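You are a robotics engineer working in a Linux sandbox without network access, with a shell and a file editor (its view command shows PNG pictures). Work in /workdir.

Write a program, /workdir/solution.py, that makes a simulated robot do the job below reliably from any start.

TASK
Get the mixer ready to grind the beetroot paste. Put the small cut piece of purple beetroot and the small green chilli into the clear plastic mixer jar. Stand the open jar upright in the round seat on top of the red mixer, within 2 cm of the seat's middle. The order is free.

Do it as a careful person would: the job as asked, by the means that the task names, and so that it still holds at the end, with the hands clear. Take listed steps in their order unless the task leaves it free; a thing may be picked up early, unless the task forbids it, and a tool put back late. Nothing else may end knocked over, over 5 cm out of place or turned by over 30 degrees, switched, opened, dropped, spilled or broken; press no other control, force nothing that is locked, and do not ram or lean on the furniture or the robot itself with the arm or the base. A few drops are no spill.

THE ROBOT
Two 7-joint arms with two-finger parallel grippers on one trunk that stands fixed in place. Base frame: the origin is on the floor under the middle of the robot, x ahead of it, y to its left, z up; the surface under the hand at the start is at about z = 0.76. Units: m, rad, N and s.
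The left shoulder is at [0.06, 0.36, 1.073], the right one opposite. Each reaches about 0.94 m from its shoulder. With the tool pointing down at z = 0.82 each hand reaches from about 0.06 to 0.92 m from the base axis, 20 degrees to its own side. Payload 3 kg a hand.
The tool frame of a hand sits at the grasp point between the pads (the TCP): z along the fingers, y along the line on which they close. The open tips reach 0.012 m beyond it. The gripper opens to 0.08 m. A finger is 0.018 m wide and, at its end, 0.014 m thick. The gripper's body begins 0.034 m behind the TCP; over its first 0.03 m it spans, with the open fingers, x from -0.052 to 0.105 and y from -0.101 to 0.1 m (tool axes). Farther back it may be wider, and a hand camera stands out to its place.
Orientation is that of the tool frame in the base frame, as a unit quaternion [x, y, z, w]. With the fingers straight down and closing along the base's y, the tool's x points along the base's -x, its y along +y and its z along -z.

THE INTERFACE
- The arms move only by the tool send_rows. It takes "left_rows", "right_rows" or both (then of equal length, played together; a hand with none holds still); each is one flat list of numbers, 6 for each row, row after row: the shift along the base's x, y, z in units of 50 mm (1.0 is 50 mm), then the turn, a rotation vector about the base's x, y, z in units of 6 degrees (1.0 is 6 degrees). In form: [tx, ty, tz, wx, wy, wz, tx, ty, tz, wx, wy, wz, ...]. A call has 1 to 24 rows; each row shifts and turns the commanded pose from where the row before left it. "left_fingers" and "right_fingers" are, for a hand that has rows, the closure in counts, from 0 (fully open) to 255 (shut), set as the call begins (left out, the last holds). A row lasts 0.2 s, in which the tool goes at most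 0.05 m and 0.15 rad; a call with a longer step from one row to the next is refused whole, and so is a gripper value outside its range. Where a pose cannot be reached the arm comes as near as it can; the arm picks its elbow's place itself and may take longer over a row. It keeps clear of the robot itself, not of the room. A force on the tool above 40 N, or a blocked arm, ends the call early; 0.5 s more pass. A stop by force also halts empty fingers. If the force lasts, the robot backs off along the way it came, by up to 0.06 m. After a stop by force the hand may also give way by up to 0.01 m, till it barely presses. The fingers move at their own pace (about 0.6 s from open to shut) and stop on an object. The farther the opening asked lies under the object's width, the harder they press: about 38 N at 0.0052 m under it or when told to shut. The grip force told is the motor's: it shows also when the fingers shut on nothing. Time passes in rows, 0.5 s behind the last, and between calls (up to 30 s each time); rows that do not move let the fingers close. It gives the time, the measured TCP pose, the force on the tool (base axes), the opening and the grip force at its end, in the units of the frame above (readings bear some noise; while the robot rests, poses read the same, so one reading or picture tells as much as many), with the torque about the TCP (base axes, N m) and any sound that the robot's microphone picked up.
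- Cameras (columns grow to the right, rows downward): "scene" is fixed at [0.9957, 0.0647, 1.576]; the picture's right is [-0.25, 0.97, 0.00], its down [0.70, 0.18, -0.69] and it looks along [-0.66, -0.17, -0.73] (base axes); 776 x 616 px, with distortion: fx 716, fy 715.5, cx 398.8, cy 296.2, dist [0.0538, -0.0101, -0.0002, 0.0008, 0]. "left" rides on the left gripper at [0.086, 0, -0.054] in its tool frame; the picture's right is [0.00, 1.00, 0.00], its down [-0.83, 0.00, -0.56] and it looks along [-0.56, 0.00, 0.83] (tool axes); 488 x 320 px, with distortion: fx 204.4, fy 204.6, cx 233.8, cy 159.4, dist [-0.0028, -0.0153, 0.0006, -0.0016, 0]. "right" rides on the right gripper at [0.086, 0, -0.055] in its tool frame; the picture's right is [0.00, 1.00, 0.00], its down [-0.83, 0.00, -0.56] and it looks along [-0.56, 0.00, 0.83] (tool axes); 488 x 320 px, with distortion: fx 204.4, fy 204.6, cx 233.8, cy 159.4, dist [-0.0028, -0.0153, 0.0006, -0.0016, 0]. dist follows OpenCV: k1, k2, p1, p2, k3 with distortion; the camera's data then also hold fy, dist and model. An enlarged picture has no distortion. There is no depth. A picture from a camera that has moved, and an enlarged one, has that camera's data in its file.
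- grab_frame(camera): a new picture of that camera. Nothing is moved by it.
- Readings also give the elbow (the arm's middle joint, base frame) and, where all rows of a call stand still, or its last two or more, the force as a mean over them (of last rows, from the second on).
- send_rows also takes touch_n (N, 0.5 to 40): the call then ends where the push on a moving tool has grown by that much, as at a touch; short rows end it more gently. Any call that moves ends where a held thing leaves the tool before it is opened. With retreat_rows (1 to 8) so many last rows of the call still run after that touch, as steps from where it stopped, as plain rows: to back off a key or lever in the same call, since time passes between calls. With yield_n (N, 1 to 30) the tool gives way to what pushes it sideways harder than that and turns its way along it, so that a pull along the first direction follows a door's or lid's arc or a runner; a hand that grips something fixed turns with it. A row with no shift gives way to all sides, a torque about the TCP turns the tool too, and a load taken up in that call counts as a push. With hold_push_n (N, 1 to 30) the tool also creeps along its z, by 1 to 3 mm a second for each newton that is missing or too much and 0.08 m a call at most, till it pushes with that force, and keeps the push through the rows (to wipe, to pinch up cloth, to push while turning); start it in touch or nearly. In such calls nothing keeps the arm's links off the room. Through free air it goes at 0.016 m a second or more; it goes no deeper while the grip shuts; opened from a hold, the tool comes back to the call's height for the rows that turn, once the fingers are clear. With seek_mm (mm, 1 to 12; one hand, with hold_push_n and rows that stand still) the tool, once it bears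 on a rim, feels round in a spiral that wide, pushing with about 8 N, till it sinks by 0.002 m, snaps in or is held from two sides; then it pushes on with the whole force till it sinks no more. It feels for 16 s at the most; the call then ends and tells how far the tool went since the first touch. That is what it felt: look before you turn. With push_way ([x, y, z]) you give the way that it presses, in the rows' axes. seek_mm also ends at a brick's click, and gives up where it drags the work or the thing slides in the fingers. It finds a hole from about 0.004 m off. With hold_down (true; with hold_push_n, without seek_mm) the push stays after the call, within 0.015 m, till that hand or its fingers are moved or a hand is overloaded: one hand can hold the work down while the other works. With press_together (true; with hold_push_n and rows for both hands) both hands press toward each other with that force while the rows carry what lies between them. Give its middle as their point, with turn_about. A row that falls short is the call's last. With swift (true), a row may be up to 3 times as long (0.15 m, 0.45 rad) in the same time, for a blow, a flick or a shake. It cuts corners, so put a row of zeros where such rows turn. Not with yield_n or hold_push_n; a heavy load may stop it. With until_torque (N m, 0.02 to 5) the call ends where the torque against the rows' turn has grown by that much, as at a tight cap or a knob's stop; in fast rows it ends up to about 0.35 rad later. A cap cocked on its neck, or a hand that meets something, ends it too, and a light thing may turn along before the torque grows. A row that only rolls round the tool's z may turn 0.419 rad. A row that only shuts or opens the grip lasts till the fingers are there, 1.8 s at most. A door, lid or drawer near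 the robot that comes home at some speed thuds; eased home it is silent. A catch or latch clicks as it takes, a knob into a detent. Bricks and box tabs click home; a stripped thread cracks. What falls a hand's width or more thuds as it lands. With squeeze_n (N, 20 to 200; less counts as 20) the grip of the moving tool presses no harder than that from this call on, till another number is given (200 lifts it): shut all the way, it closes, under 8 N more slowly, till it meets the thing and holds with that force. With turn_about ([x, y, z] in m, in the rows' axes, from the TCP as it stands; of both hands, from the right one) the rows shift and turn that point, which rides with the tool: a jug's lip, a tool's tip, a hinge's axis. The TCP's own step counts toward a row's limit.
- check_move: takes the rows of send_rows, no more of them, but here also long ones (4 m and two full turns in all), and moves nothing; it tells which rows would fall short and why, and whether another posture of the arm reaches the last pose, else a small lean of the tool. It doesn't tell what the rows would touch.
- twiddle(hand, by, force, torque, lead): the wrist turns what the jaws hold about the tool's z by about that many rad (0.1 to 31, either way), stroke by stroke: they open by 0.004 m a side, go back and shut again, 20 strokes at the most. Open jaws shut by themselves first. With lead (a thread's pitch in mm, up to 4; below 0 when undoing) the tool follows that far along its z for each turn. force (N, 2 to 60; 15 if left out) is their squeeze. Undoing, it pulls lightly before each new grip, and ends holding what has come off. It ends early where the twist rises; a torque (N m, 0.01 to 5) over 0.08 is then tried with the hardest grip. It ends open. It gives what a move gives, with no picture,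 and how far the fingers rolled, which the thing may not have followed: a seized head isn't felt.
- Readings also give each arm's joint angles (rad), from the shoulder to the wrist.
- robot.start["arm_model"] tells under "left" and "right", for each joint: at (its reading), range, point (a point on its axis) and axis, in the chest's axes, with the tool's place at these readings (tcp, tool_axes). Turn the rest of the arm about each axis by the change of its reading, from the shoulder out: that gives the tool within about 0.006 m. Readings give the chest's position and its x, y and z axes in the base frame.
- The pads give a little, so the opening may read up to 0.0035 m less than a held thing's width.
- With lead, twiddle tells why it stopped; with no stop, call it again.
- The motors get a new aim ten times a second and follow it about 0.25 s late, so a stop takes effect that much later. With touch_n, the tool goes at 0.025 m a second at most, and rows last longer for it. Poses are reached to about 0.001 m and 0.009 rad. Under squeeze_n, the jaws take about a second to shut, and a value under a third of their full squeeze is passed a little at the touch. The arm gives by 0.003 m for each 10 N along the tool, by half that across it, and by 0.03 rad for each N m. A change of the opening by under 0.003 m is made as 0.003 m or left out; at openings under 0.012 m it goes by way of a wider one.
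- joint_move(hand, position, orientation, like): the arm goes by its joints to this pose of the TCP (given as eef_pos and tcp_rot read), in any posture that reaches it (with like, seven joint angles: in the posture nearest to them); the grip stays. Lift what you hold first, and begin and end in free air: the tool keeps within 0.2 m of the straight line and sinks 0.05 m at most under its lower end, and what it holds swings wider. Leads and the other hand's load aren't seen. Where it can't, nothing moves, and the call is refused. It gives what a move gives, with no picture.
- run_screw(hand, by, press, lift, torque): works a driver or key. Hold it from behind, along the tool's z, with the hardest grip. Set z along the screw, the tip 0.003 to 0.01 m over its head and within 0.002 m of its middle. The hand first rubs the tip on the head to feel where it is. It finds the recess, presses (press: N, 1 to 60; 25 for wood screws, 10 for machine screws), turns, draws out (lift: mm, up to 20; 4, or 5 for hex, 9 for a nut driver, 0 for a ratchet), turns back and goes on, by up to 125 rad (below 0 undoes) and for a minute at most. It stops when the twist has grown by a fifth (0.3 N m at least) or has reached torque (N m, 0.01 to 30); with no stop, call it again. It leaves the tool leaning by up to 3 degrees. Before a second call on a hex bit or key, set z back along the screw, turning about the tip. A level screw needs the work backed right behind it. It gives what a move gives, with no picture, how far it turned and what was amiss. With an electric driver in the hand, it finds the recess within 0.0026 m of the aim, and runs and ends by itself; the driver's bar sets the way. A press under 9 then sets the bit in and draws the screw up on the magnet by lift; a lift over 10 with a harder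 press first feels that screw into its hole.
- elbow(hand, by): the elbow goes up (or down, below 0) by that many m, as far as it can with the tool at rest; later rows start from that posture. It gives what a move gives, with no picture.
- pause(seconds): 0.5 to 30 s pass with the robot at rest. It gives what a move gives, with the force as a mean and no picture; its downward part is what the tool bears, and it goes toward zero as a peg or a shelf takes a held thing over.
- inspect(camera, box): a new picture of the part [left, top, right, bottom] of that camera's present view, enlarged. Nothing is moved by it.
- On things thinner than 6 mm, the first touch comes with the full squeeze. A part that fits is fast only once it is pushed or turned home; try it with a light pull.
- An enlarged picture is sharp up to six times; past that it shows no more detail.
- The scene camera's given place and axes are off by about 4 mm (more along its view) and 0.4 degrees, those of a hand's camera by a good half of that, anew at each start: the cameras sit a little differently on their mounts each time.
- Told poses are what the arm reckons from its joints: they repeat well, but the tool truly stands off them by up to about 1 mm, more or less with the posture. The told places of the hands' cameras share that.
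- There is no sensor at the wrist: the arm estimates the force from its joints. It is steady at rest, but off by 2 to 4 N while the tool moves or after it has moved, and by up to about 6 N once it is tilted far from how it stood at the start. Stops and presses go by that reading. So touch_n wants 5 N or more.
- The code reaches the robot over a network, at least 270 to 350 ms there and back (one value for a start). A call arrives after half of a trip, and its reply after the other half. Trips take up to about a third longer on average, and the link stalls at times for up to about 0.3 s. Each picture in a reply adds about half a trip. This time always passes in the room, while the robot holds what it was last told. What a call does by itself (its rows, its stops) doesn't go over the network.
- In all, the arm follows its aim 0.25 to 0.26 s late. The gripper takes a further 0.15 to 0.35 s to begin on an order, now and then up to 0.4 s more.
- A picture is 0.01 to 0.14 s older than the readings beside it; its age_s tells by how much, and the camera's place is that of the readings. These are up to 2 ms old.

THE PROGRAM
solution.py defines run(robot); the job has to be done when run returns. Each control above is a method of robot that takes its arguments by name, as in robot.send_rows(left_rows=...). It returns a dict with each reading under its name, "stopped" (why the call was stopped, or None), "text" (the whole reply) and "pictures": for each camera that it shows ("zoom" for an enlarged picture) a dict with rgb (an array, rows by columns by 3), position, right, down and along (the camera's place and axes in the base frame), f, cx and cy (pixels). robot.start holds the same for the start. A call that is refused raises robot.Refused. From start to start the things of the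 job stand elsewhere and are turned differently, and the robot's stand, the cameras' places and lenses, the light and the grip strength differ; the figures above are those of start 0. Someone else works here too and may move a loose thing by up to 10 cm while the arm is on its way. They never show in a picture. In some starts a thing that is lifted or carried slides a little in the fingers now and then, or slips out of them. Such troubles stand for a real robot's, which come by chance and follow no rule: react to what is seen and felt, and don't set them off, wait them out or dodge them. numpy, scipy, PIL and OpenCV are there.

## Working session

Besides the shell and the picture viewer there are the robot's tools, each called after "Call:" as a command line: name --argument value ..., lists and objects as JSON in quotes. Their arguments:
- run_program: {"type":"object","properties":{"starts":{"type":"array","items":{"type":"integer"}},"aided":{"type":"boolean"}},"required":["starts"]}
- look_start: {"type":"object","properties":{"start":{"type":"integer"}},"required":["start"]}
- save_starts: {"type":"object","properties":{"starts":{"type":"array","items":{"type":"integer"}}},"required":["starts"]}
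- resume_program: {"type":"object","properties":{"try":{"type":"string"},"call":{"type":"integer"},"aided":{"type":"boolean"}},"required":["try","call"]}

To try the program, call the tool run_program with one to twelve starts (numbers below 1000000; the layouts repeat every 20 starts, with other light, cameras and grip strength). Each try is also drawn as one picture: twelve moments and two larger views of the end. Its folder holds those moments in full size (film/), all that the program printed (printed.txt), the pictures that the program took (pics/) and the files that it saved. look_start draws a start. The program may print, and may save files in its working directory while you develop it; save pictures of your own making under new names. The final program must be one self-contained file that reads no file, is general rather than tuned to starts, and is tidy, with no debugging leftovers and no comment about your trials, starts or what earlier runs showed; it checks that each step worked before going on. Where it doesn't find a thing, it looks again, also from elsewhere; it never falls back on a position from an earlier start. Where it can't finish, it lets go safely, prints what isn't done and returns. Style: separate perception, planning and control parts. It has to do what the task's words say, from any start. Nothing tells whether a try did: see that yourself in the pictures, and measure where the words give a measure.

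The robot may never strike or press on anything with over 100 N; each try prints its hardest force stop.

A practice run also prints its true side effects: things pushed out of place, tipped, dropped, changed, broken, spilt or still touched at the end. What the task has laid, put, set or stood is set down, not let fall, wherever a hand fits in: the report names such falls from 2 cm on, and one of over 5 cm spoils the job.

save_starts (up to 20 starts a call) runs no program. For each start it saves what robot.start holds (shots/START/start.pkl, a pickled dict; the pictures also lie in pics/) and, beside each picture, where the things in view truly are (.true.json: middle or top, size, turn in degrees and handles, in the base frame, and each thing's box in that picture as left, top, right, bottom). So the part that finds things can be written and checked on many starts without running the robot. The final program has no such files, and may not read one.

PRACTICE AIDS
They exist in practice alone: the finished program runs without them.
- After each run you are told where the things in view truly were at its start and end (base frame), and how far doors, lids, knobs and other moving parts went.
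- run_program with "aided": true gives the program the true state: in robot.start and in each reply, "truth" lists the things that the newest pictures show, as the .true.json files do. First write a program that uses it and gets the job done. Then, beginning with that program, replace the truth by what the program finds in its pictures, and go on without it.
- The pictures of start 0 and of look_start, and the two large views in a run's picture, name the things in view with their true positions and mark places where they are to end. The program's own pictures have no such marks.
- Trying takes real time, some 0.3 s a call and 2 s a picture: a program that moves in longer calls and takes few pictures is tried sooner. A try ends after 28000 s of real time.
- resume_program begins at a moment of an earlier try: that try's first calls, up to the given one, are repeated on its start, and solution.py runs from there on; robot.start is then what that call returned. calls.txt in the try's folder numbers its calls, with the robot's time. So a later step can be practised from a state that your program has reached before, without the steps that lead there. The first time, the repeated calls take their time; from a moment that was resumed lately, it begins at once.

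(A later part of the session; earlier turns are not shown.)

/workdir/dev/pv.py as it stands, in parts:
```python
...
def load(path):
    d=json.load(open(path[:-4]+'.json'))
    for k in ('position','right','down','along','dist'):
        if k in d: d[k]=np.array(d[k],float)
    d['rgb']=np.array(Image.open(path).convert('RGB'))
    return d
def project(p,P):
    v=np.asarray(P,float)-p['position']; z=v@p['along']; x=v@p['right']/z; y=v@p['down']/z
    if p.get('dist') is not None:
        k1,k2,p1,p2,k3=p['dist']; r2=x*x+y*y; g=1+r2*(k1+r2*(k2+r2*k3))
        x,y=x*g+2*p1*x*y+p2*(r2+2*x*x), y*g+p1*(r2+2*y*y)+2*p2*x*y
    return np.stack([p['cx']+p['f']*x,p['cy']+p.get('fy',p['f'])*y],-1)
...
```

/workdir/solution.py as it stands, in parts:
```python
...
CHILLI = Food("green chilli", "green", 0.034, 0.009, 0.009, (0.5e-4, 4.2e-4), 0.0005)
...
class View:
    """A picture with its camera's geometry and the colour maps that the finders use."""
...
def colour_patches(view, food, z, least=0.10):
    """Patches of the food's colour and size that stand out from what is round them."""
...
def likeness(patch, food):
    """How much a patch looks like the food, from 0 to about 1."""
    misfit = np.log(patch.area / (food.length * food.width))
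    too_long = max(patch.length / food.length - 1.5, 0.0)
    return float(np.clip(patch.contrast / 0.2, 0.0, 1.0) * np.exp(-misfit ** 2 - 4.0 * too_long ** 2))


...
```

Call:
run_program --starts '[11,13,17,19]'

```text
start 11: the program ran to its end; ended at 344 s after 198 calls; force stops 0; side effects: none; picture: runs/006_start11/film.png
truly, at the start (base frame, m): beetroot piece middle [0.63, 0.15, 0.772], turned 90.0 degrees; mixer jar middle [0.406, -0.035, 0.802], turned -39.0 degrees; green chilli middle [0.632, 0.111, 0.768], turned 93.0 degrees; mixer seat top [0.678, -0.303, 0.91], turned -170.0 degrees; mixer drive coupling middle [0.678, -0.303, 0.907], turned to 0.0 degrees (shut 0.0, open 360.0); mini mixer middle [0.678, -0.303, 0.845], turned -170.0 degrees; mixer knob middle [0.688, -0.36, 0.839], turned to 0.0 degrees (shut 0.0, open 60.0); banana leaf middle [0.759, 0.403, 0.95], its own corners [[0.82, 0.301, 0.954], [0.802, 0.514, 0.955], [0.698, 0.505, 0.959], [0.716, 0.292, 0.958]], 100% lying open; canister lid middle [0.66, -0.15, 0.832], turned 90.0 degrees; mixer plug middle [0.405, -0.29, 0.794], turned 90.0 degrees; white plate middle [0.785, 0.403, 0.944], turned 90.0 degrees; mixer cord middle [0.572, -0.334, 0.772]; steel spoon middle [0.834, 0.329, 0.953], turned 92.0 degrees; steel canister middle [0.66, -0.15, 0.797], turned 90.0 degrees; big burner knob middle [0.61, 0.403, 0.843], turned to 0.0 degrees (shut 0.0, open 160.0); mixer jar lid middle [0.45, 0.25, 0.781], turned 90.0 degrees
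truly, at the end (base frame, m): beetroot piece middle [0.685, -0.296, 0.936], turned -2.0 degrees; mixer jar middle [0.681, -0.303, 0.953], turned -39.0 degrees; green chilli middle [0.701, -0.309, 0.932], turned -151.0 degrees; mixer seat top [0.678, -0.303, 0.91], turned -170.0 degrees; big burner knob middle [0.61, 0.403, 0.843], turned to 0.0 degrees (shut 0.0, open 160.0); mixer rotor middle [0.681, -0.303, 0.927], turned to -0.1 degrees (shut 0.0, open 360.0); mixer plug middle [0.405, -0.29, 0.794], turned 90.0 degrees; banana leaf middle [0.759, 0.403, 0.95], its own corners [[0.82, 0.301, 0.954], [0.802, 0.514, 0.955], [0.698, 0.505, 0.959], [0.716, 0.292, 0.958]], 100% lying open; mixer jar lid middle [0.45, 0.25, 0.781], turned 90.0 degrees; mixer knob middle [0.688, -0.36, 0.839], turned to 0.0 degrees (shut 0.0, open 60.0); mixer cord middle [0.572, -0.334, 0.772]; mini mixer middle [0.678, -0.303, 0.845], turned -170.0 degrees; white plate middle [0.785, 0.403, 0.944], turned 90.0 degrees
truly, parts that move: mixer drive coupling turns from 0 (shut) to 360 (open) degrees: 0 at the start, 0 to 0 on the way, 0 at the end; mixer knob turns from 0 (shut) to 60 (open) degrees: 0 at the start, 0 to 0 on the way, 0 at the end; big burner knob turns from 0 (shut) to 160 (open) degrees: 0 at the start, 0 to 0 on the way, 0 at the end; mixer rotor turns from 0 (shut) to 360 (open) degrees: 0 at the start, -0.1 to 0 on the way, -0.1 at the end; mixer safety pin slides from 0 (shut) to 4 (open) mm: -0 at the start, -0 to -0 on the way, -0 at the end
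green chilli: the green chilli was not found
while clearing the left hand: the left hand cannot reach [0.85 0.35 1.04]
green chilli: the green chilli was not found
while clearing the left hand: the left hand cannot reach [0.86 0.34 1.04]
green chilli: the left hand cannot reach [0.86 0.34 1.04]
while clearing the left hand: the left hand cannot reach [0.85 0.34 1.04]
green chilli: the left hand cannot reach [0.85 0.34 1.04]
while clearing the left hand: the left hand cannot reach [0.85 0.34 1.04]
Done: the jar stands in the mixer's seat with the beetroot and the chilli in it

start 13: the program ran to its end; ended at 921 s after 535 calls; force stops 0; side effects: mixer jar tipped; mixer jar was dropped, not set down; mixer jar was let fall 5 cm into its place; picture: runs/006_start13/film.png
truly, at the start (base frame, m): beetroot piece middle [0.58, 0.15, 0.772], turned 90.0 degrees; mixer jar middle [0.336, 0.022, 0.802], turned -106.0 degrees; green chilli middle [0.582, 0.11, 0.768], turned 93.0 degrees; mixer seat top [0.753, -0.317, 0.912], turned -73.0 degrees; banana leaf middle [0.709, 0.403, 0.95], its own corners [[0.77, 0.301, 0.954], [0.752, 0.514, 0.955], [0.648, 0.505, 0.959], [0.666, 0.292, 0.958]], 100% lying open; white plate middle [0.735, 0.403, 0.944], turned 90.0 degrees; steel spoon middle [0.784, 0.329, 0.953], turned 92.0 degrees; big burner knob middle [0.56, 0.403, 0.843], turned to 0.0 degrees (shut 0.0, open 160.0); mixer safety pin middle [0.731, -0.324, 0.91], slid to -0.0 (shut 0.0, open 0.004); canister lid middle [0.61, -0.15, 0.832], turned 90.0 degrees; mixer drive coupling middle [0.753, -0.317, 0.908], turned to 0.0 degrees (shut 0.0, open 360.0); mixer plug middle [0.355, -0.29, 0.794], turned 90.0 degrees; mixer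 jar lid middle [0.4, 0.25, 0.781], turned 90.0 degrees; small steel plate middle [0.58, 0.12, 0.769], turned 90.0 degrees; steel canister middle [0.61, -0.15, 0.797], turned 90.0 degrees; beetroot idli middle [0.764, 0.574, 0.91]
truly, at the end (base frame, m): beetroot piece middle [0.331, 0.119, 0.772], turned 5.0 degrees; mixer jar middle [0.33, 0.122, 0.798], turned -175.0 degrees; green chilli middle [0.582, 0.11, 0.768], turned 93.0 degrees; mixer seat top [0.755, -0.322, 0.913], turned -72.0 degrees; big burner knob middle [0.56, 0.403, 0.843], turned to 0.0 degrees (shut 0.0, open 160.0); batter tub middle [0.4, 0.45, 0.813], turned 90.0 degrees; banana leaf middle [0.709, 0.403, 0.95], its own corners [[0.77, 0.301, 0.954], [0.752, 0.514, 0.955], [0.648, 0.505, 0.959], [0.666, 0.292, 0.958]], 100% lying open; mixer plug middle [0.355, -0.29, 0.794], turned 90.0 degrees; white plate middle [0.735, 0.403, 0.944], turned 90.0 degrees; mixer safety pin middle [0.733, -0.329, 0.911], slid to -0.0 (shut 0.0, open 0.004); mixer jar lid middle [0.4, 0.25, 0.781], turned 90.0 degrees; steel spoon middle [0.784, 0.329, 0.953], turned 92.0 degrees; mixer drive coupling middle [0.754, -0.321, 0.909], turned to 0.0 degrees (shut 0.0, open 360.0); mixer cord middle [0.604, -0.274, 0.774]; beetroot idli middle [0.764, 0.574, 0.91]; canister lid middle [0.61, -0.15, 0.832], turned 90.0 degrees
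truly, parts that move: big burner knob turns from 0 (shut) to 160 (open) degrees: 0 at the start, 0 to 0 on the way, 0 at the end; mixer safety pin slides from 0 (shut) to 4 (open) mm: -0 at the start, -0 to -0 on the way, -0 at the end; mixer drive coupling turns from 0 (shut) to 360 (open) degrees: 0 at the start, 0 to 0 on the way, 0 at the end; mixer rotor turns from 0 (shut) to 360 (open) degrees: 0 at the start, 0 to 0.4 on the way, 0.4 at the end; mixer knob turns from 0 (shut) to 60 (open) degrees: 0 at the start, 0 to 0 on the way, 0 at the end
ning it up again
mixer jar: it does not go into the seat
mixer jar: the mixer was not found
mixer jar: the load slipped out of the fingers
mixer jar: the mixer jar was not found
green chilli: the mixer jar was not found
green chilli: the mixer jar was not found
green chilli: the mixer jar was not found
green chilli: the mixer jar was not found
mixer jar: the mixer jar was not found
mixer jar: the mixer jar was not found
mixer jar: the mixer jar was not found
mixer jar: the mixer jar was not found
Not done: the green chilli is not in the jar
Not done: the jar does not stand in the mixer's seat

start 17: the program ran to its end; ended at 436 s after 263 calls; force stops 0; side effects: none; picture: runs/006_start17/film.png
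truly, at the start (base frame, m): beetroot piece middle [0.68, 0.1, 0.772], turned 90.0 degrees; mixer jar middle [0.565, -0.101, 0.802], turned 10.0 degrees; green chilli middle [0.682, 0.061, 0.768], turned 93.0 degrees; mixer seat top [0.821, -0.331, 0.91], turned 92.0 degrees; banana leaf middle [0.809, 0.353, 0.95], its own corners [[0.87, 0.252, 0.954], [0.852, 0.464, 0.955], [0.748, 0.455, 0.959], [0.766, 0.242, 0.958]], 100% lying open; big burner knob middle [0.66, 0.353, 0.843], turned to 0.0 degrees (shut 0.0, open 160.0); white plate middle [0.835, 0.353, 0.944], turned 90.0 degrees; steel spoon middle [0.884, 0.279, 0.953], turned 92.0 degrees; mixer jar lid middle [0.5, 0.2, 0.781], turned 90.0 degrees; mixer plug middle [0.455, -0.34, 0.794], turned 90.0 degrees; canister lid middle [0.71, -0.2, 0.832], turned 90.0 degrees; small steel plate middle [0.68, 0.07, 0.769], turned 90.0 degrees; batter tub middle [0.5, 0.4, 0.813], turned 90.0 degrees; mixer rotor middle [0.565, -0.101, 0.776], turned to 0.0 degrees (shut 0.0, open 360.0); mixer cord middle [0.623, -0.297, 0.769]
truly, at the end (base frame, m): beetroot piece middle [0.82, -0.329, 0.938], turned 0.0 degrees; mixer jar middle [0.823, -0.329, 0.953], turned 10.0 degrees; green chilli middle [0.724, 0.072, 0.768], turned 106.0 degrees; mixer seat top [0.821, -0.331, 0.91], turned 92.0 degrees; batter tub middle [0.5, 0.4, 0.813], turned 90.0 degrees; mixer plug middle [0.455, -0.34, 0.794], turned 90.0 degrees; big burner knob middle [0.66, 0.353, 0.843], turned to 0.0 degrees (shut 0.0, open 160.0); mixer jar lid middle [0.5, 0.2, 0.781], turned 90.0 degrees; banana leaf middle [0.809, 0.353, 0.95], its own corners [[0.87, 0.252, 0.954], [0.852, 0.464, 0.955], [0.748, 0.455, 0.959], [0.766,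 0.242, 0.958]], 100% lying open; mixer cord middle [0.623, -0.297, 0.769]
truly, parts that move: big burner knob turns from 0 (shut) to 160 (open) degrees: 0 at the start, 0 to 0 on the way, 0 at the end; mixer rotor turns from 0 (shut) to 360 (open) degrees: 0 at the start, 0 to 0 on the way, 0 at the end; mixer knob turns from 0 (shut) to 60 (open) degrees: 0 at the start, 0 to 0 on the way, 0 at the end; mixer drive coupling turns from 0 (shut) to 360 (open) degrees: 0 at the start, 0 to 0 on the way, 0 at the end; mixer safety pin slides from 0 (shut) to 4 (open) mm: -0 at the start, -0 to 2.4 on the way, 2.4 at the end
li: the green chilli was not found
green chilli: the green chilli was not found
green chilli: the green chilli was not found
green chilli: it has moved; looking again
green chilli: the right hand cannot reach [0.76 0.07 1.  ]
while clearing the right hand: the right hand cannot reach [0.73 0.06 1.04]
green chilli: the right hand cannot reach [0.73 0.06 1.04]
green chilli: the right hand cannot reach [0.76 0.07 1.  ]
while clearing the right hand: the right hand cannot reach [0.73 0.06 1.04]
green chilli: the right hand cannot reach [0.73 0.06 1.04]
Not done: the green chilli is not in the jar

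start 19: the program ran to its end; ended at 1229 s after 725 calls; force stops 0; side effects: none; picture: runs/006_start19/film.png
truly, at the start (base frame, m): beetroot piece middle [0.63, 0.15, 0.772], turned 90.0 degrees; mixer jar middle [0.418, -0.042, 0.802], turned -32.0 degrees; green chilli middle [0.632, 0.11, 0.768], turned 93.0 degrees; mixer seat top [0.813, -0.276, 0.91], turned 100.0 degrees; banana leaf middle [0.759, 0.403, 0.95], its own corners [[0.821, 0.301, 0.954], [0.802, 0.514, 0.955], [0.698, 0.505, 0.959], [0.716, 0.292, 0.958]], 100% lying open; mixer plug middle [0.405, -0.29, 0.794], turned 90.0 degrees; steel spoon middle [0.834, 0.328, 0.953], turned 92.0 degrees; canister lid middle [0.66, -0.15, 0.832], turned 90.0 degrees; white plate middle [0.785, 0.403, 0.944], turned 90.0 degrees; mixer drive coupling middle [0.813, -0.276, 0.907], turned to 0.0 degrees (shut 0.0, open 360.0); mixer cord middle [0.595, -0.259, 0.769]; mixer knob middle [0.756, -0.286, 0.839], turned to 0.0 degrees (shut 0.0, open 60.0); mixer safety pin middle [0.836, -0.272, 0.909], slid to -0.0 (shut 0.0, open 0.004); steel canister middle [0.66, -0.15, 0.797], turned 90.0 degrees; big burner knob middle [0.61, 0.403, 0.843], turned to 0.0 degrees (shut 0.0, open 160.0); mini mixer middle [0.813, -0.276, 0.845], turned 100.0 degrees
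truly, at the end (base frame, m): beetroot piece middle [0.422, -0.036, 0.785], turned -10.0 degrees; mixer jar middle [0.419, -0.044, 0.802], turned -32.0 degrees; green chilli middle [0.632, 0.11, 0.768], turned 93.0 degrees; mixer seat top [0.813, -0.276, 0.91], turned 100.0 degrees; batter tub middle [0.45, 0.45, 0.813], turned 90.0 degrees; big burner knob middle [0.61, 0.403, 0.843], turned to 0.0 degrees (shut 0.0, open 160.0); mixer plug middle [0.405, -0.29, 0.794], turned 90.0 degrees; banana leaf middle [0.759, 0.403, 0.95], its own corners [[0.821, 0.301, 0.954], [0.802, 0.514, 0.955], [0.698, 0.505, 0.959], [0.716, 0.292, 0.958]], 100% lying open; mixer jar lid middle [0.45, 0.25, 0.781], turned 90.0 degrees; white plate middle [0.785, 0.403, 0.944], turned 90.0 degrees; mixer cord middle [0.595, -0.259, 0.769]
truly, parts that move: mixer drive coupling turns from 0 (shut) to 360 (open) degrees: 0 at the start, 0 to 0 on the way, 0 at the end; mixer knob turns from 0 (shut) to 60 (open) degrees: 0 at the start, 0 to 0 on the way, 0 at the end; mixer safety pin slides from 0 (shut) to 4 (open) mm: -0 at the start, -0 to -0 on the way, -0 at the end; big burner knob turns from 0 (shut) to 160 (open) degrees: 0 at the start, 0 to 0 on the way, 0 at the end; mixer rotor turns from 0 (shut) to 360 (open) degrees: 0 at the start, 0 to 0 on the way, 0 at the end
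en chilli: the green chilli was not found
mixer jar: the mixer was not found
mixer jar: the mixer was not found
mixer jar: the mixer was not found
mixer jar: the mixer was not found
green chilli: the green chilli was not found
green chilli: the green chilli was not found
green chilli: the green chilli was not found
green chilli: the green chilli was not found
mixer jar: the mixer was not found
mixer jar: the mixer was not found
mixer jar: the mixer was not found
mixer jar: the mixer was not found
Not done: the green chilli is not in the jar
Not done: the jar does not stand in the mixer's seat
```

```bash
cd /workdir && head -150 runs/006_start11/log.txt | cut -c1-220
```

```text
  #1 t4 r [0.42, -0.4201, 1.14] o0.0799 F[0.4, 1.7, -0.7] park/travel/move  
  #2 t8 l [0.4097, -0.0422, 1.0394] o0.0799 F[1.3, 0.6, -1.5] examine/travel/move  
  #3 grab_frame left _search/examine/look 
  #4 t10 l [0.4057, -0.0307, 0.9291] o0.0799 F[0.5, 1.0, -1.0] examine/travel/move  
  #5 grab_frame left _search/examine/look 
  #6 t15 l [0.4057, -0.0312, 0.9292] o0.0799 F[1.0, 1.0, 1.1] examine/_calibrate/move  
  #7 grab_frame left examine/_calibrate/look 
  #8 t20 l [0.4053, -0.0315, 0.9292] o0.0799 F[0.8, 2.1, -1.3] examine/_calibrate/move  
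  #9 grab_frame left examine/_calibrate/look 
  #10 grab_frame left load/_look_into_jar/look 
  #11 t23 l [0.4056, -0.0311, 1.0404] o0.0799 F[2.1, 0.6, -1.0] examine/travel/move  
  #12 t26 l [0.6683, 0.1475, 1.0397] o0.0799 F[1.3, 0.5, 0.3] examine/travel/move  
  #13 t28 l [0.6678, 0.1469, 1.0003] o0.0799 F[1.4, 2.2, -0.1] examine/travel/move  
  #14 grab_frame left _search/examine/look 
  #15 t31 l [0.6131, 0.1511, 0.9894] o0.0799 F[0.5, 2.1, 0.3] _search/examine/move  
  #16 grab_frame left _search/examine/look 
  #17 check_move  load/_pick_food/can_reach every row is in reach
  #18 t34 l [0.6131, 0.151, 0.9893] o0.0304 F[0.6, 1.5, 0.1] _pick_food/_close_on_food/set_opening  
  #19 t37 l [0.631, 0.1511, 0.9506] o0.0304 F[1.5, 1.2, -0.6] _pick_food/_close_on_food/move  
  #20 t41 l [0.6315, 0.151, 0.8549] o0.0304 F[0.6, 1.3, 0.0] _pick_food/_close_on_food/lower  
  #21 grab_frame left _pick_food/_close_on_food/look 
  #22 t45 l [0.6316, 0.1504, 0.8024] o0.0304 F[-0.2, 1.0, 0.5] _pick_food/_close_on_food/lower  
  #23 grab_frame left _pick_food/_close_on_food/look 
  #24 t51 l [0.6323, 0.1504, 0.7758] o0.0304 F[0.7, 2.2, -0.1] _pick_food/_close_on_food/lower stopped in row 21 (left hand): the force on the tool changed by as much as was asked; the  
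  #25 t52 l [0.6306, 0.1517, 0.7801] o0.0304 F[0.7, 0.8, -1.1] _pick_food/_close_on_food/move  
  #26 t53 l [0.6307, 0.1513, 0.7802] o0.0167 F[0.8, 0.7, -0.8] _pick_food/_close_on_food/grip  
  #27 t54 l [0.6307, 0.1513, 0.7802] o0.0167 F[0.7, 0.9, -0.7] _pick_food/_close_on_food/grip  
  #28 t57 l [0.6309, 0.1513, 0.9052] o0.0167 F[-0.2, 0.7, 0.5] _put_into_jar/travel/move  
  #29 t61 l [0.4064, -0.0338, 0.9048] o0.0167 F[2.5, 1.3, -1.0] _put_into_jar/travel/move  
  #30 grab_frame left _put_into_jar/_hover_over_jar/look 
  #31 t63 l [0.4065, -0.0342, 0.8751] o0.0167 F[2.4, -0.7, -0.8] _put_into_jar/_hover_over_jar/move  
  #32 grab_frame left _put_into_jar/_hover_over_jar/look 
  #33 t67 l [0.4067, -0.034, 0.83] o0.0167 F[1.7, 1.3, 0.9] load/_put_into_jar/lower  
  #34 t69 l [0.4067, -0.0339, 0.83] o0.0216 F[1.8, 1.1, 1.0] load/_put_into_jar/set_opening  
  #35 t70 l [0.4067, -0.0341, 0.8468] o0.0216 F[0.6, 1.9, -0.8] load/_put_into_jar/move  
  #36 t72 l [0.4066, -0.0339, 0.8468] o0.0316 F[0.7, 2.1, -0.7] load/_put_into_jar/set_opening  
  #37 t74 l [0.4067, -0.0336, 0.9284] o0.0316 F[3.3, -0.1, -1.2] load/_put_into_jar/move  
  #38 t74 l [0.4068, -0.0338, 0.9285] o0.0316 F[3.8, -0.1, -0.9] examine/travel/move  
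  #39 grab_frame left _search/examine/look 
  #40 grab_frame left load/_look_into_jar/look 
the beetroot piece is in the jar
  #41 t77 l [0.4068, -0.0338, 0.9286] o0.0316 F[3.6, -0.3, -0.8] examine/travel/move  
  #42 grab_frame left _search/examine/look 
  #43 grab_frame left load/_look_into_jar/look 
  #44 t80 l [0.4068, -0.0342, 1.0403] o0.0316 F[2.6, 0.1, -1.8] examine/travel/move  
  #45 t82 l [0.6715, 0.1037, 1.04] o0.0316 F[-0.2, 2.0, -0.6] examine/travel/move  
  #46 t84 l [0.6708, 0.1039, 1.0004] o0.0316 F[0.7, 0.4, 0.1] examine/travel/move  
  #47 grab_frame left _search/examine/look 
  #48 t87 l [0.6141, 0.112, 0.9893] o0.0316 F[0.2, 1.0, -0.7] _search/examine/move  
  #49 grab_frame left _search/examine/look 
  #50 grab_frame scene food/_search/_guesses 
  #51 grab_frame left _search/_guesses/look 
  #52 t90 l [0.6144, 0.1124, 1.04] o0.0316 F[2.9, 1.2, -1.5] examine/travel/move  
  #53 t93 l [0.6719, 0.1044, 1.0398] o0.0316 F[0.2, 2.5, -1.1] examine/travel/move  
  #54 t94 l [0.6718, 0.1045, 1.0011] o0.0316 F[0.9, 1.9, 0.6] examine/travel/move  
  #55 grab_frame left _search/examine/look 
  #56 t98 l [0.6143, 0.1122, 0.9897] o0.0316 F[1.0, 1.0, -0.8] _search/examine/move  
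  #57 grab_frame left _search/examine/look 
  #58 t99 l [0.6138, 0.1123, 1.0401] o0.0316 F[0.3, 1.4, 0.3] _guesses/travel/move  
  #59 t102 l [0.3599, 0.0502, 1.1001] o0.0316 F[3.0, 2.7, -1.6] _guesses/travel/move  
  #60 grab_frame scene food/_search/_guesses 
  #61 grab_frame left _search/_guesses/look 
  #62 t106 l [0.5506, 0.0497, 1.1002] o0.0316 F[2.1, 1.9, -0.5] _guesses/travel/move  
  #63 grab_frame scene food/_search/_guesses 
  #64 grab_frame left _search/_guesses/look 
  #65 t112 l [0.62, 0.1504, 1.1002] o0.0316 F[2.0, 0.9, 1.7] _guesses/travel/move  
  #66 grab_frame scene food/_search/_guesses 
  #67 grab_frame left _search/_guesses/look 
  #68 t117 l [0.4001, 0.2502, 1.1001] o0.0316 F[2.0, 1.1, -1.5] _guesses/travel/move  
  #69 grab_frame scene food/_search/_guesses 
  #70 grab_frame left _search/_guesses/look 
  #71 t122 l [0.4532, 0.1176, 1.0997] o0.0316 F[1.3, 1.9, 0.3] _guesses/travel/move  
  #72 t125 l [0.4999, -0.0005, 1.0997] o0.0316 F[0.7, 2.1, -0.9] _guesses/travel/move  
  #73 grab_frame scene food/_search/_guesses 
  #74 grab_frame left _search/_guesses/look 
  #75 t130 l [0.457, 0.2229, 1.1213] o0.0316 F[1.0, -0.1, 0.9] _guesses/travel/move  
  #76 t133 l [0.4194, 0.4208, 1.1412] o0.0316 F[0.2, -2.2, 0.0] _guesses/travel/move  
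  #77 grab_frame scene food/_search/_guesses 
  #78 grab_frame left _search/_guesses/look 
  #79 t138 l [0.8463, 0.3475, 1.0399] o0.0316 F[2.2, 1.7, -1.5] examine/travel/move  
  #80 t140 l [0.8521, 0.3465, 1.0007] o0.0316 F[2.2, -0.3, -1.0] examine/travel/move  
  #81 grab_frame left _search/examine/look 
green chilli: the green chilli was not found
  #82 t142 l [0.8505, 0.3467, 1.0198] o0.0316 F[0.7, 2.4, -0.4] free_hands/rise/move  
while clearing the left hand: the left hand cannot reach [0.85 0.35 1.04]
  #83 t143 l [0.8481, 0.3471, 1.0288] o0.0316 F[2.1, 0.2, 0.2] examine/travel/move  
  #84 t148 l [0.407, -0.0343, 1.0406] o0.0316 F[2.1, 2.3, 0.1] examine/travel/move  
  #85 grab_frame left _search/examine/look 
  #86 t150 l [0.4068, -0.034, 0.9282] o0.0316 F[0.5, 0.4, -0.8] examine/travel/move  
  #87 grab_frame left _search/examine/look 
  #88 grab_frame left load/_look_into_jar/look 
  #89 t152 l [0.4066, -0.0335, 1.0402] o0.0316 F[1.7, 0.4, 0.5] examine/travel/move  
  #90 t155 l [0.6713, 0.1037, 1.0393] o0.0316 F[1.2, 0.4, 0.9] examine/travel/move  
  #91 t157 l [0.6706, 0.1031, 1.0004] o0.0316 F[1.5, 2.0, 1.2] examine/travel/move  
  #92 grab_frame left _search/examine/look 
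  #93 t160 l [0.6136, 0.1124, 0.9907] o0.0316 F[1.8, 0.9, -1.8] _search/examine/move  
  #94 grab_frame left _search/examine/look 
  #95 grab_frame scene food/_search/_guesses 
  #96 grab_frame left _search/_guesses/look 
  #97 t163 l [0.6139, 0.1125, 1.0393] o0.0316 F[1.7, 1.3, -2.3] examine/travel/move  
  #98 t166 l [0.672, 0.1044, 1.04] o0.0316 F[0.0, 1.9, -0.3] examine/travel/move  
  #99 t167 l [0.6726, 0.1043, 1.0006] o0.0316 F[-0.1, 0.9, -0.9] examine/travel/move  
  #100 grab_frame left _search/examine/look 
  #101 t170 l [0.6136, 0.1121, 0.99] o0.0316 F[2.6, -1.1, -0.4] _search/examine/move  
  #102 grab_frame left _search/examine/look 
  #103 t172 l [0.6131, 0.1125, 1.0398] o0.0316 F[1.2, 2.0, 0.5] _guesses/travel/move  
  #104 t175 l [0.3609, 0.0503, 1.1003] o0.0316 F[1.0, 1.0, -0.9] _guesses/travel/move  
  #105 grab_frame scene food/_search/_guesses 
  #106 grab_frame left _search/_guesses/look 
  #107 t178 l [0.5505, 0.0497, 1.0997] o0.0316 F[1.8, 0.2, -0.8] _guesses/travel/move  
  #108 grab_frame scene food/_search/_guesses 
  #109 grab_frame left _search/_guesses/look 
  #110 t184 l [0.6195, 0.1498, 1.0999] o0.0316 F[0.8, -1.3, 0.6] _guesses/travel/move  
  #111 grab_frame scene food/_search/_guesses 
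  #112 grab_frame left _search/_guesses/look 
  #113 t190 l [0.3996, 0.25, 1.0996] o0.0316 F[1.1, 1.3, 1.1] _guesses/travel/move  
  #114 grab_frame scene food/_search/_guesses 
  #115 grab_frame left _search/_guesses/look 
  #116 t195 l [0.453, 0.117, 1.0998] o0.0316 F[1.1, 0.0, 1.8] _guesses/travel/move  
  #117 t198 l [0.5014, -0.0006, 1.1001] o0.0316 F[-0.2, 0.5, -0.5] _guesses/travel/move  
  #118 grab_frame scene food/_search/_guesses 
  #119 grab_frame left _search/_guesses/look 
  #120 t203 l [0.4569, 0.2233, 1.1207] o0.0316 F[2.0, 0.4, 0.8] _guesses/travel/move  
  #121 t206 l [0.4185, 0.4209, 1.1398] o0.0316 F[1.5, -0.2, -1.3] _guesses/travel/move  
  #122 grab_frame scene food/_search/_guesses 
  #123 grab_frame left _search/_guesses/look 
  #124 t211 l [0.8448, 0.3438, 1.0415] o0.0316 F[1.3, 0.6, -0.8] examine/travel/move  
  #125 t213 l [0.8562, 0.3415, 1.0002] o0.0316 F[2.5, 1.6, -0.1] examine/travel/move  
  #126 grab_frame left _search/examine/look 
green chilli: the green chilli was not found
  #127 t214 l [0.8561, 0.3416, 0.9999] o0.0316 F[2.5, 1.5, -0.2] free_hands/rise/move  
while clearing the left hand: the left hand cannot reach [0.86 0.34 1.04]
  #128 t216 l [0.854, 0.3418, 1.0097] o0.0316 F[1.4, 3.5, -1.3] examine/travel/move  
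green chilli: the left hand cannot reach [0.86 0.34 1.04]
  #129 t217 l [0.8525, 0.3418, 1.0163] o0.0316 F[1.3, 1.4, 0.3] free_hands/rise/move  
while clearing the left hand: the left hand cannot reach [0.85 0.34 1.04]
  #130 t218 l [0.8511, 0.342, 1.0211] o0.0316 F[1.9, 1.9, 0.0] examine/travel/move  
green chilli: the left hand cannot reach [0.85 0.34 1.04]
  #131 t219 l [0.8502, 0.3413, 1.0243] o0.0316 F[1.9, 2.2, -0.6] free_hands/rise/move  
while clearing the left hand: the left hand cannot reach [0.85 0.34 1.04]
  #132 t220 l [0.8481, 0.3416, 1.0316] o0.0316 F[1.6, 1.4, -0.7] park/travel/move  
  #133 t224 l [0.4197, 0.421, 1.1403] o0.0316 F[1.7, 1.0, 0.0] park/travel/move  
  #134 t228 r [0.4065, -0.0337, 1.0401] o0.0799 F[0.0, 0.3, 0.2] examine/travel/move  
  #135 grab_frame right _search/examine/look 
  #136 t230 r [0.4073, -0.0358, 0.9286] o0.0799 F[-1.4, 0.3, 0.9] examine/travel/move  
  #137 grab_frame right _search/examine/look 
  #138 t235 r [0.4076, -0.0363, 0.9284] o0.0799 F[-0.3, 0.8, 1.4] examine/_calibrate/move  
  #139 grab_frame right examine/_calibrate/look 
  #140 t240 r [0.4074, -0.036, 0.9286] o0.0799 F[0.2, 0.8, -0.6] examine/_calibrate/move  
  #141 grab_frame right examine/_calibrate/look 
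```

```bash
cd /workdir && ls runs/006_start11/pics | head -100 | tr '\n' ' '; cat dev/pv.py dev/mont.py dev/data.py; head -20 runs/006_start11/calls.txt
```

```text
000_left.json 000_left.png 000_right.json 000_right.png 000_scene.json 000_scene.png 004_left.json 004_left.png 006_left.json 006_left.png 009_left.json 009_left.png 012_left.json 012_left.png 013_left.json 013_left.png 018_left.json 018_left.png 020_left.json 020_left.png 027_left.json 027_left.png 029_left.json 029_left.png 038_left.json 038_left.png 041_left.json 041_left.png 050_left.json 050_left.png 051_left.json 051_left.png 053_left.json 053_left.png 054_left.json 054_left.png 059_left.json 059_left.png 062_left.json 062_left.png 063_scene.json 063_scene.png 064_left.json 064_left.png 069_left.json 069_left.png 071_left.json 071_left.png 075_scene.json 075_scene.png 076_left.json 076_left.png 078_scene.json 078_scene.png 079_left.json 079_left.png 081_scene.json 081_scene.png 082_left.json 082_left.png 084_scene.json 084_scene.png 085_left.json 085_left.png 089_scene.json 089_scene.png 090_left.json 090_left.png 094_scene.json 094_scene.png 095_left.json 095_left.png 098_left.json 098_left.png 103_left.json 103_left.png 106_left.json 106_left.png 107_left.json 107_left.png 111_left.json 111_left.png 114_left.json 114_left.png 115_scene.json 115_scene.png 116_left.json 116_left.png 120_left.json 120_left.png 123_left.json 123_left.png 126_scene.json 126_scene.png 127_left.json 127_left.png 129_scene.json 129_scene.png 130_left.json 130_left.png import json, numpy as np, cv2
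from PIL import Image
def load(path):
    d=json.load(open(path[:-4]+'.json'))
    for k in ('position','right','down','along','dist'):
        if k in d: d[k]=np.array(d[k],float)
    d['rgb']=np.array(Image.open(path).convert('RGB'))
    return d
def project(p,P):
    v=np.asarray(P,float)-p['position']; z=v@p['along']; x=v@p['right']/z; y=v@p['down']/z
    if p.get('dist') is not None:
        k1,k2,p1,p2,k3=p['dist']; r2=x*x+y*y; g=1+r2*(k1+r2*(k2+r2*k3))
        x,y=x*g+2*p1*x*y+p2*(r2+2*x*x), y*g+p1*(r2+2*y*y)+2*p2*x*y
    return np.stack([p['cx']+p['f']*x,p['cy']+p.get('fy',p['f'])*y],-1)
def rect(p,c,e1,e2,half,res):
    a=np.arange(-half,half+res/2,res)
    P=np.array(c)+a[None,:,None]*np.array(e1)+a[:,None,None]*np.array(e2)
    u=project(p,P).astype(np.float32)
    return cv2.remap(p['rgb'],u[...,0],u[...,1],cv2.INTER_CUBIC)
def grid(im,half,res,step=0.01):
    im=im.copy()
    for t in np.arange(-np.floor(half/step+1e-6)*step,half,step):
        k=int(round((t+half)/res)); col=(0,255,255) if abs(t)<1e-6 else (0,140,0)
        cv2.line(im,(k,0),(k,im.shape[0]),col,1); cv2.line(im,(0,k),(im.shape[1],k),col,1)
    return im
import sys
from PIL import Image, ImageDraw
def mont(files,out,cols=3,w=None,labels=None):
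    ims=[Image.open(f).convert('RGB') if isinstance(f,str) else Image.fromarray(f) for f in files]
    if w: ims=[i.resize((w,int(i.height*w/i.width)),Image.LANCZOS) for i in ims]
    rows=[ims[i:i+cols] for i in range(0,len(ims),cols)]
    W=max(sum(i.width for i in r) for r in rows); Hh=sum(max(i.height for i in r) for r in rows)
    M=Image.new('RGB',(W,Hh)); y=0; k=0
    for r in rows:
        x=0
        for i in r:
            M.paste(i,(x,y))
            lab=labels[k] if labels else (files[k].split('/')[-1] if isinstance(files[k],str) else '')
            ImageDraw.Draw(M).text((x+2,y+2),str(lab),fill=(255,255,0)); x+=i.width; k+=1
        y+=max(i.height for i in r)
    M.save(out)
if __name__=='__main__':
    mont(sys.argv[4:],sys.argv[1],int(sys.argv[2]),int(sys.argv[3]) or None)
import pickle,glob,json,numpy as np
def logs(pattern='runs/00[35]_start*/log.pkl'):
    for f in sorted(glob.glob(pattern)):
        if '003_start1' in f or '003_start2' in f:
            L=pickle.load(open(f,'rb'))[:7]
        else: L=pickle.load(open(f,'rb'))
        for i,e in enumerate(L):
            e['run']=f.split('/')[1]; e['i']=i
            yield e
def shots():
    for d in sorted(glob.glob('shots/*'),key=lambda s:int(s.split('/')[1])):
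        s=pickle.load(open(d+'/start.pkl','rb')); T={}
        for c in ('scene','left','right'):
            for t in json.load(open(f'{d}/pics/000_{c}.true.json'))['things']: T.setdefault(t['name'],t)
        for c in ('scene','left','right'):
            yield dict(tag='start',cam=c,pic=s['pictures'][c],truth=T,run=d,i=0)
1 4.0 s send_rows
2 7.5 s send_rows
3 7.8 s grab_frame
4 9.7 s send_rows
5 10.0 s grab_frame
6 15.2 s send_rows
7 15.5 s grab_frame
8 20.4 s send_rows
9 20.7 s grab_frame
10 21.3 s grab_frame
11 23.1 s send_rows
12 26.2 s send_rows
13 27.5 s send_rows
14 27.8 s grab_frame
15 30.9 s send_rows
16 31.2 s grab_frame
17 31.8 s check_move
18 33.8 s send_rows
19 36.7 s send_rows
20 41.4 s send_rows
```

```bash
cd /workdir && python3 dev/mont.py out/m1.png 3 488 runs/006_start11/pics/{018_left,020_left,059_left,062_left,064_left,069_left}.png; cat > dev/t5.py <<'E'
import sys; sys.path[:0]=['.','dev']
from solution import *
import pv
for n in ('059','062'):
    v=View(pv.load(f'runs/006_start11/pics/{n}_left.png'))
    for p in colour_patches(v,CHILLI,0.768): print(n,p,likeness(p,CHILLI))
    c=v.project(np.array([0.632,0.111,0.768])); print(c)
    x,y=int(c[0]),int(c[1])
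    print(np.round(v.colours['green'][y-6:y+7,x-12:x+13:2]*100).astype(int))
E
python3 dev/t5.py
```

```text
059 Patch(centre=array([0.63309072, 0.11427004, 0.768     ]), heading=93.16856030240262, length=np.float64(0.025571155776065866), width=np.float64(0.006310236426246611), area=np.float64(0.0001789460107860164), contrast=0.30867549777030945) 0.7498866050020918
059 Patch(centre=array([0.75237363, 0.34697028, 0.768     ]), heading=81.8729679283749, length=np.float64(0.03695663340262142), width=np.float64(0.014616690873900176), area=np.float64(0.0004170787115511334), contrast=0.044752754271030426) 0.2033000760279433
059 Patch(centre=array([0.76452313, 0.52953081, 0.768     ]), heading=61.525208402254684, length=np.float64(0.014978242396792017), width=np.float64(0.005719938924582822), area=np.float64(5.161780344589881e-05), contrast=0.09205523878335953) 0.019383630681963932
059 Patch(centre=array([0.8379951 , 0.47514952, 0.768     ]), heading=162.83243133263724, length=np.float64(0.021680189793138516), width=np.float64(0.014474039696067066), area=np.float64(0.00021243431417169886), contrast=0.08809269964694977) 0.38553709626272936
[238.48862599  63.79704509]
[[-2 -2 -1 -1 -1  0  0  0 -1 -1  0  0 -1]
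 [-2 -2 -2 -1 -1 -1 -1 -1 -1 -1  0  0 -1]
 [-2 -2 -2 -1 -1 -1  0  0  0  0  0  0  0]
 [-2 -2 -2 -1  0  0  1  1  1  1  1  1  0]
 [-2 -2 -2  0  2  3  5  7  8  6  5  4  2]
 [-2 -2 -1  3  8 12 16 19 21 18 16 13  8]
 [-2 -1  1 11 23 26 28 29 29 28 29 28 22]
 [-2 -1  5 24 32 33 32 31 30 31 33 34 31]
 [-1  1 10 29 34 34 33 31 30 31 32 32 28]
 [-1  3 14 28 32 32 33 31 31 31 27 24 17]
 [ 0  5 12 21 23 23 25 26 27 24 16 11  7]
 [ 0  3  7 13 16 15 14 14 14 12  7  3  2]
 [-1  1  3  7  9  7  6  5  5  4  1  0  0]]
062 Patch(centre=array([0.63163401, 0.11069053, 0.768     ]), heading=95.10055767132097, length=np.float64(0.01713194485459539), width=np.float64(0.0039542100074959575), area=np.float64(6.620284257284239e-05), contrast=0.11868605017662048) 0.05696187239099229
062 Patch(centre=array([1.3908923 , 0.15355429, 0.768     ]), heading=-172.60766519868957, length=np.float64(0.12226162071348128), width=np.float64(0.0063262576970037595), area=np.float64(0.00029619718315193047), contrast=0.13525867462158203) 1.5790157100229112e-08
[224.29991434 103.29993844]
[[-2 -1  1  5  5  1 -1 -2 -2 -2 -2 -2 -2]
 [-2 -1  1  7  9  5  0 -1 -2 -2 -2 -2 -2]
 [-2 -2  0  7 12  9  4  0 -2 -2 -2 -2 -2]
 [-2 -2 -1  5 12 12  8  2 -1 -2 -2 -2 -2]
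 [-2 -2 -1  4 10 13 11  5  0 -2 -2 -2 -2]
 [-2 -2 -1  2  8 12 12  8  2 -1 -2 -2 -2]
 [-2 -2 -2  0  5 10 12 11  5  0 -2 -2 -2]
 [-2 -2 -2 -1  2  7 11 12  9  2 -1 -2 -2]
 [-2 -2 -2 -2  0  4  8 11 11  5  0 -2 -2]
 [-2 -2 -2 -2 -1  1  5  9 12  9  2 -2 -2]
 [-2 -2 -2 -2 -2 -1  2  6 10 11  4 -1 -2]
 [-2 -2 -2 -2 -2 -2  0  3  7 10  6  0 -2]
 [-2 -2 -2 -2 -2 -2 -2  0  3  7  6  0 -2]]
```

View /workdir/out/m1.png

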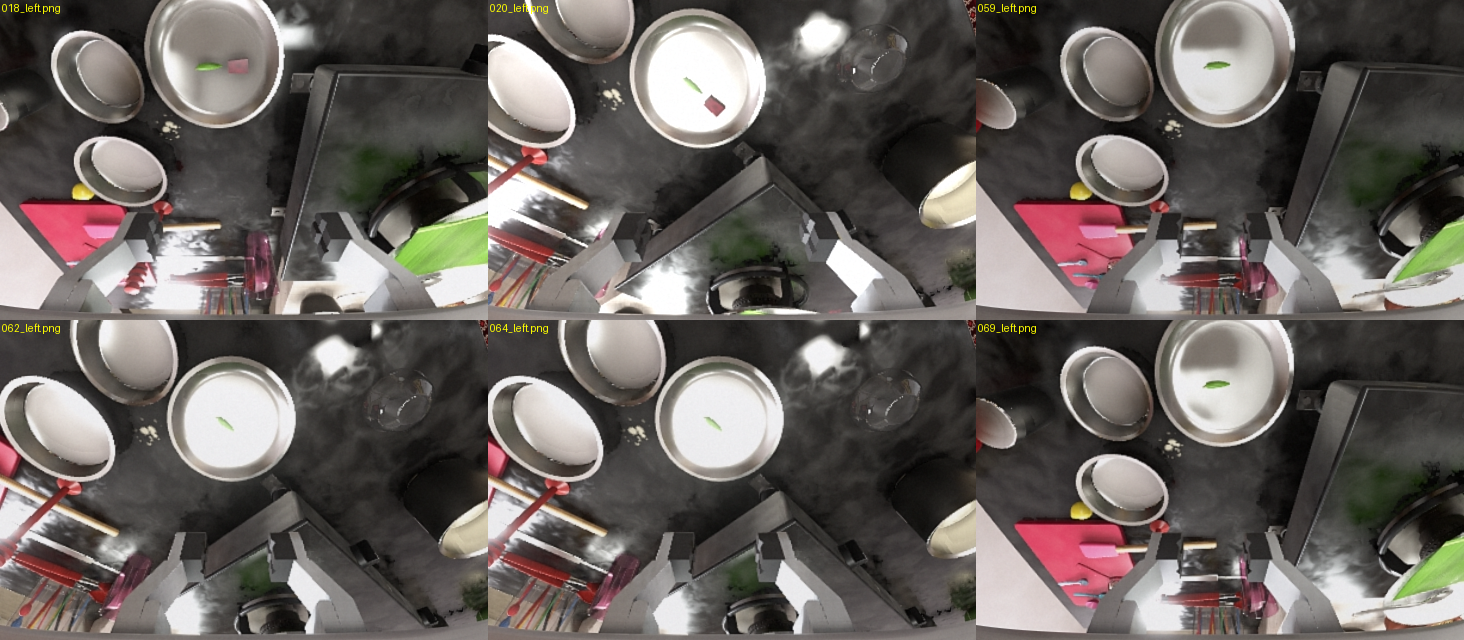

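```bash
cd /workdir && for s in 11 13 17 19; do echo == $s; grep -v '^  #' runs/006_start$s/log.txt | cut -c1-200 | head -40; done
```

```text
== 11
the beetroot piece is in the jar
green chilli: the green chilli was not found
while clearing the left hand: the left hand cannot reach [0.85 0.35 1.04]
green chilli: the green chilli was not found
while clearing the left hand: the left hand cannot reach [0.86 0.34 1.04]
green chilli: the left hand cannot reach [0.86 0.34 1.04]
while clearing the left hand: the left hand cannot reach [0.85 0.34 1.04]
green chilli: the left hand cannot reach [0.85 0.34 1.04]
while clearing the left hand: the left hand cannot reach [0.85 0.34 1.04]
seat check [-0.275   0.2727 -0.1498]
lineup (array([ 0.0002, -0.0006,  0.0468]), 0.73) (array([0.0001, 0.    , 0.    ]), 0.76)
touch 0.0039
seat check [ 0.001  -0.0009  0.0036]
the jar stands in the mixer's seat
the green chilli is in the jar
Done: the jar stands in the mixer's seat with the beetroot and the chilli in it
== 13
the beetroot piece is in the jar
green chilli: the green chilli was not found
green chilli: the left hand cannot reach [0.86 0.32 1.04]
green chilli: the left hand cannot reach [0.86 0.33 1.04]
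green chilli: the left hand cannot reach [0.86 0.33 1.04]
seat check [-0.4119  0.3333 -0.15  ]
lineup (array([0.0005, 0.0004, 0.0489]), 0.76) (array([-0.0004,  0.0006,  0.    ]), 0.69)
touch 0.012
mixer jar: it does not sink into the seat; lining it up again
lineup (array([0.0001, 0.0005, 0.0491]), 0.74) (array([ 0.0025, -0.0056,  0.    ]), 0.75)
lineup (array([0.0006, 0.0003, 0.049 ]), 0.73) (array([-0.0001,  0.    ,  0.    ]), 0.69)
touch 0.0229
mixer jar: it does not sink into the seat; lining it up again
lineup (array([0.0002, 0.0001, 0.0484]), 0.74) (array([-0.0002,  0.    ,  0.    ]), 0.76)
touch 0.0221
mixer jar: it does not sink into the seat; lining it up again
mixer jar: it does not go into the seat
seat check [-0.4219  0.3451 -0.1425]
mixer jar: the mixer was not found
seat check [-0.4219  0.3453 -0.1424]
mixer jar: the load slipped out of the fingers
mixer jar: the mixer jar was not found
green chilli: the mixer jar was not found
green chilli: the mixer jar was not found
green chilli: the mixer jar was not found
green chilli: the mixer jar was not found
mixer jar: the mixer jar was not found
mixer jar: the mixer jar was not found
mixer jar: the mixer jar was not found
mixer jar: the mixer jar was not found
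Not done: the green chilli is not in the jar
Not done: the jar does not stand in the mixer's seat
== 17
the beetroot piece is in the jar
green chilli: the green chilli was not found
green chilli: the green chilli was not found
green chilli: the green chilli was not found
green chilli: the green chilli was not found
seat check [-0.2464  0.2352 -0.1499]
lineup (array([0.0003, 0.0011, 0.0478]), 0.82) (array([ 0.0001, -0.0001,  0.    ]), 0.84)
touch 0.0019
seat check [0.0005 0.0012 0.0031]
the jar stands in the mixer's seat
green chilli: it has moved; looking again
green chilli: the right hand cannot reach [0.76 0.07 1.  ]
while clearing the right hand: the right hand cannot reach [0.73 0.06 1.04]
green chilli: the right hand cannot reach [0.73 0.06 1.04]
green chilli: the right hand cannot reach [0.76 0.07 1.  ]
while clearing the right hand: the right hand cannot reach [0.73 0.06 1.04]
green chilli: the right hand cannot reach [0.73 0.06 1.04]
Not done: the green chilli is not in the jar
== 19
beetroot piece: the beetroot piece was not found
beetroot piece: the beetroot piece was not found
beetroot piece: the beetroot piece was not found
the beetroot piece is in the jar
green chilli: the green chilli was not found
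green chilli: the green chilli was not found
green chilli: the green chilli was not found
green chilli: the green chilli was not found
seat check [-0.3966  0.2382 -0.15  ]
mixer jar: the mixer was not found
seat check [-0.3967  0.2384 -0.1498]
mixer jar: the mixer was not found
seat check [-0.3968  0.2383 -0.15  ]
mixer jar: the mixer was not found
seat check [-0.3967  0.2383 -0.1498]
mixer jar: the mixer was not found
green chilli: the green chilli was not found
green chilli: the green chilli was not found
green chilli: the green chilli was not found
green chilli: the green chilli was not found
seat check [-0.3966  0.2383 -0.15  ]
mixer jar: the mixer was not found
seat check [-0.3969  0.2384 -0.15  ]
mixer jar: the mixer was not found
seat check [-0.3966  0.2384 -0.1499]
mixer jar: the mixer was not found
seat check [-0.3968  0.2384 -0.15  ]
mixer jar: the mixer was not found
Not done: the green chilli is not in the jar
Not done: the jar does not stand in the mixer's seat
```

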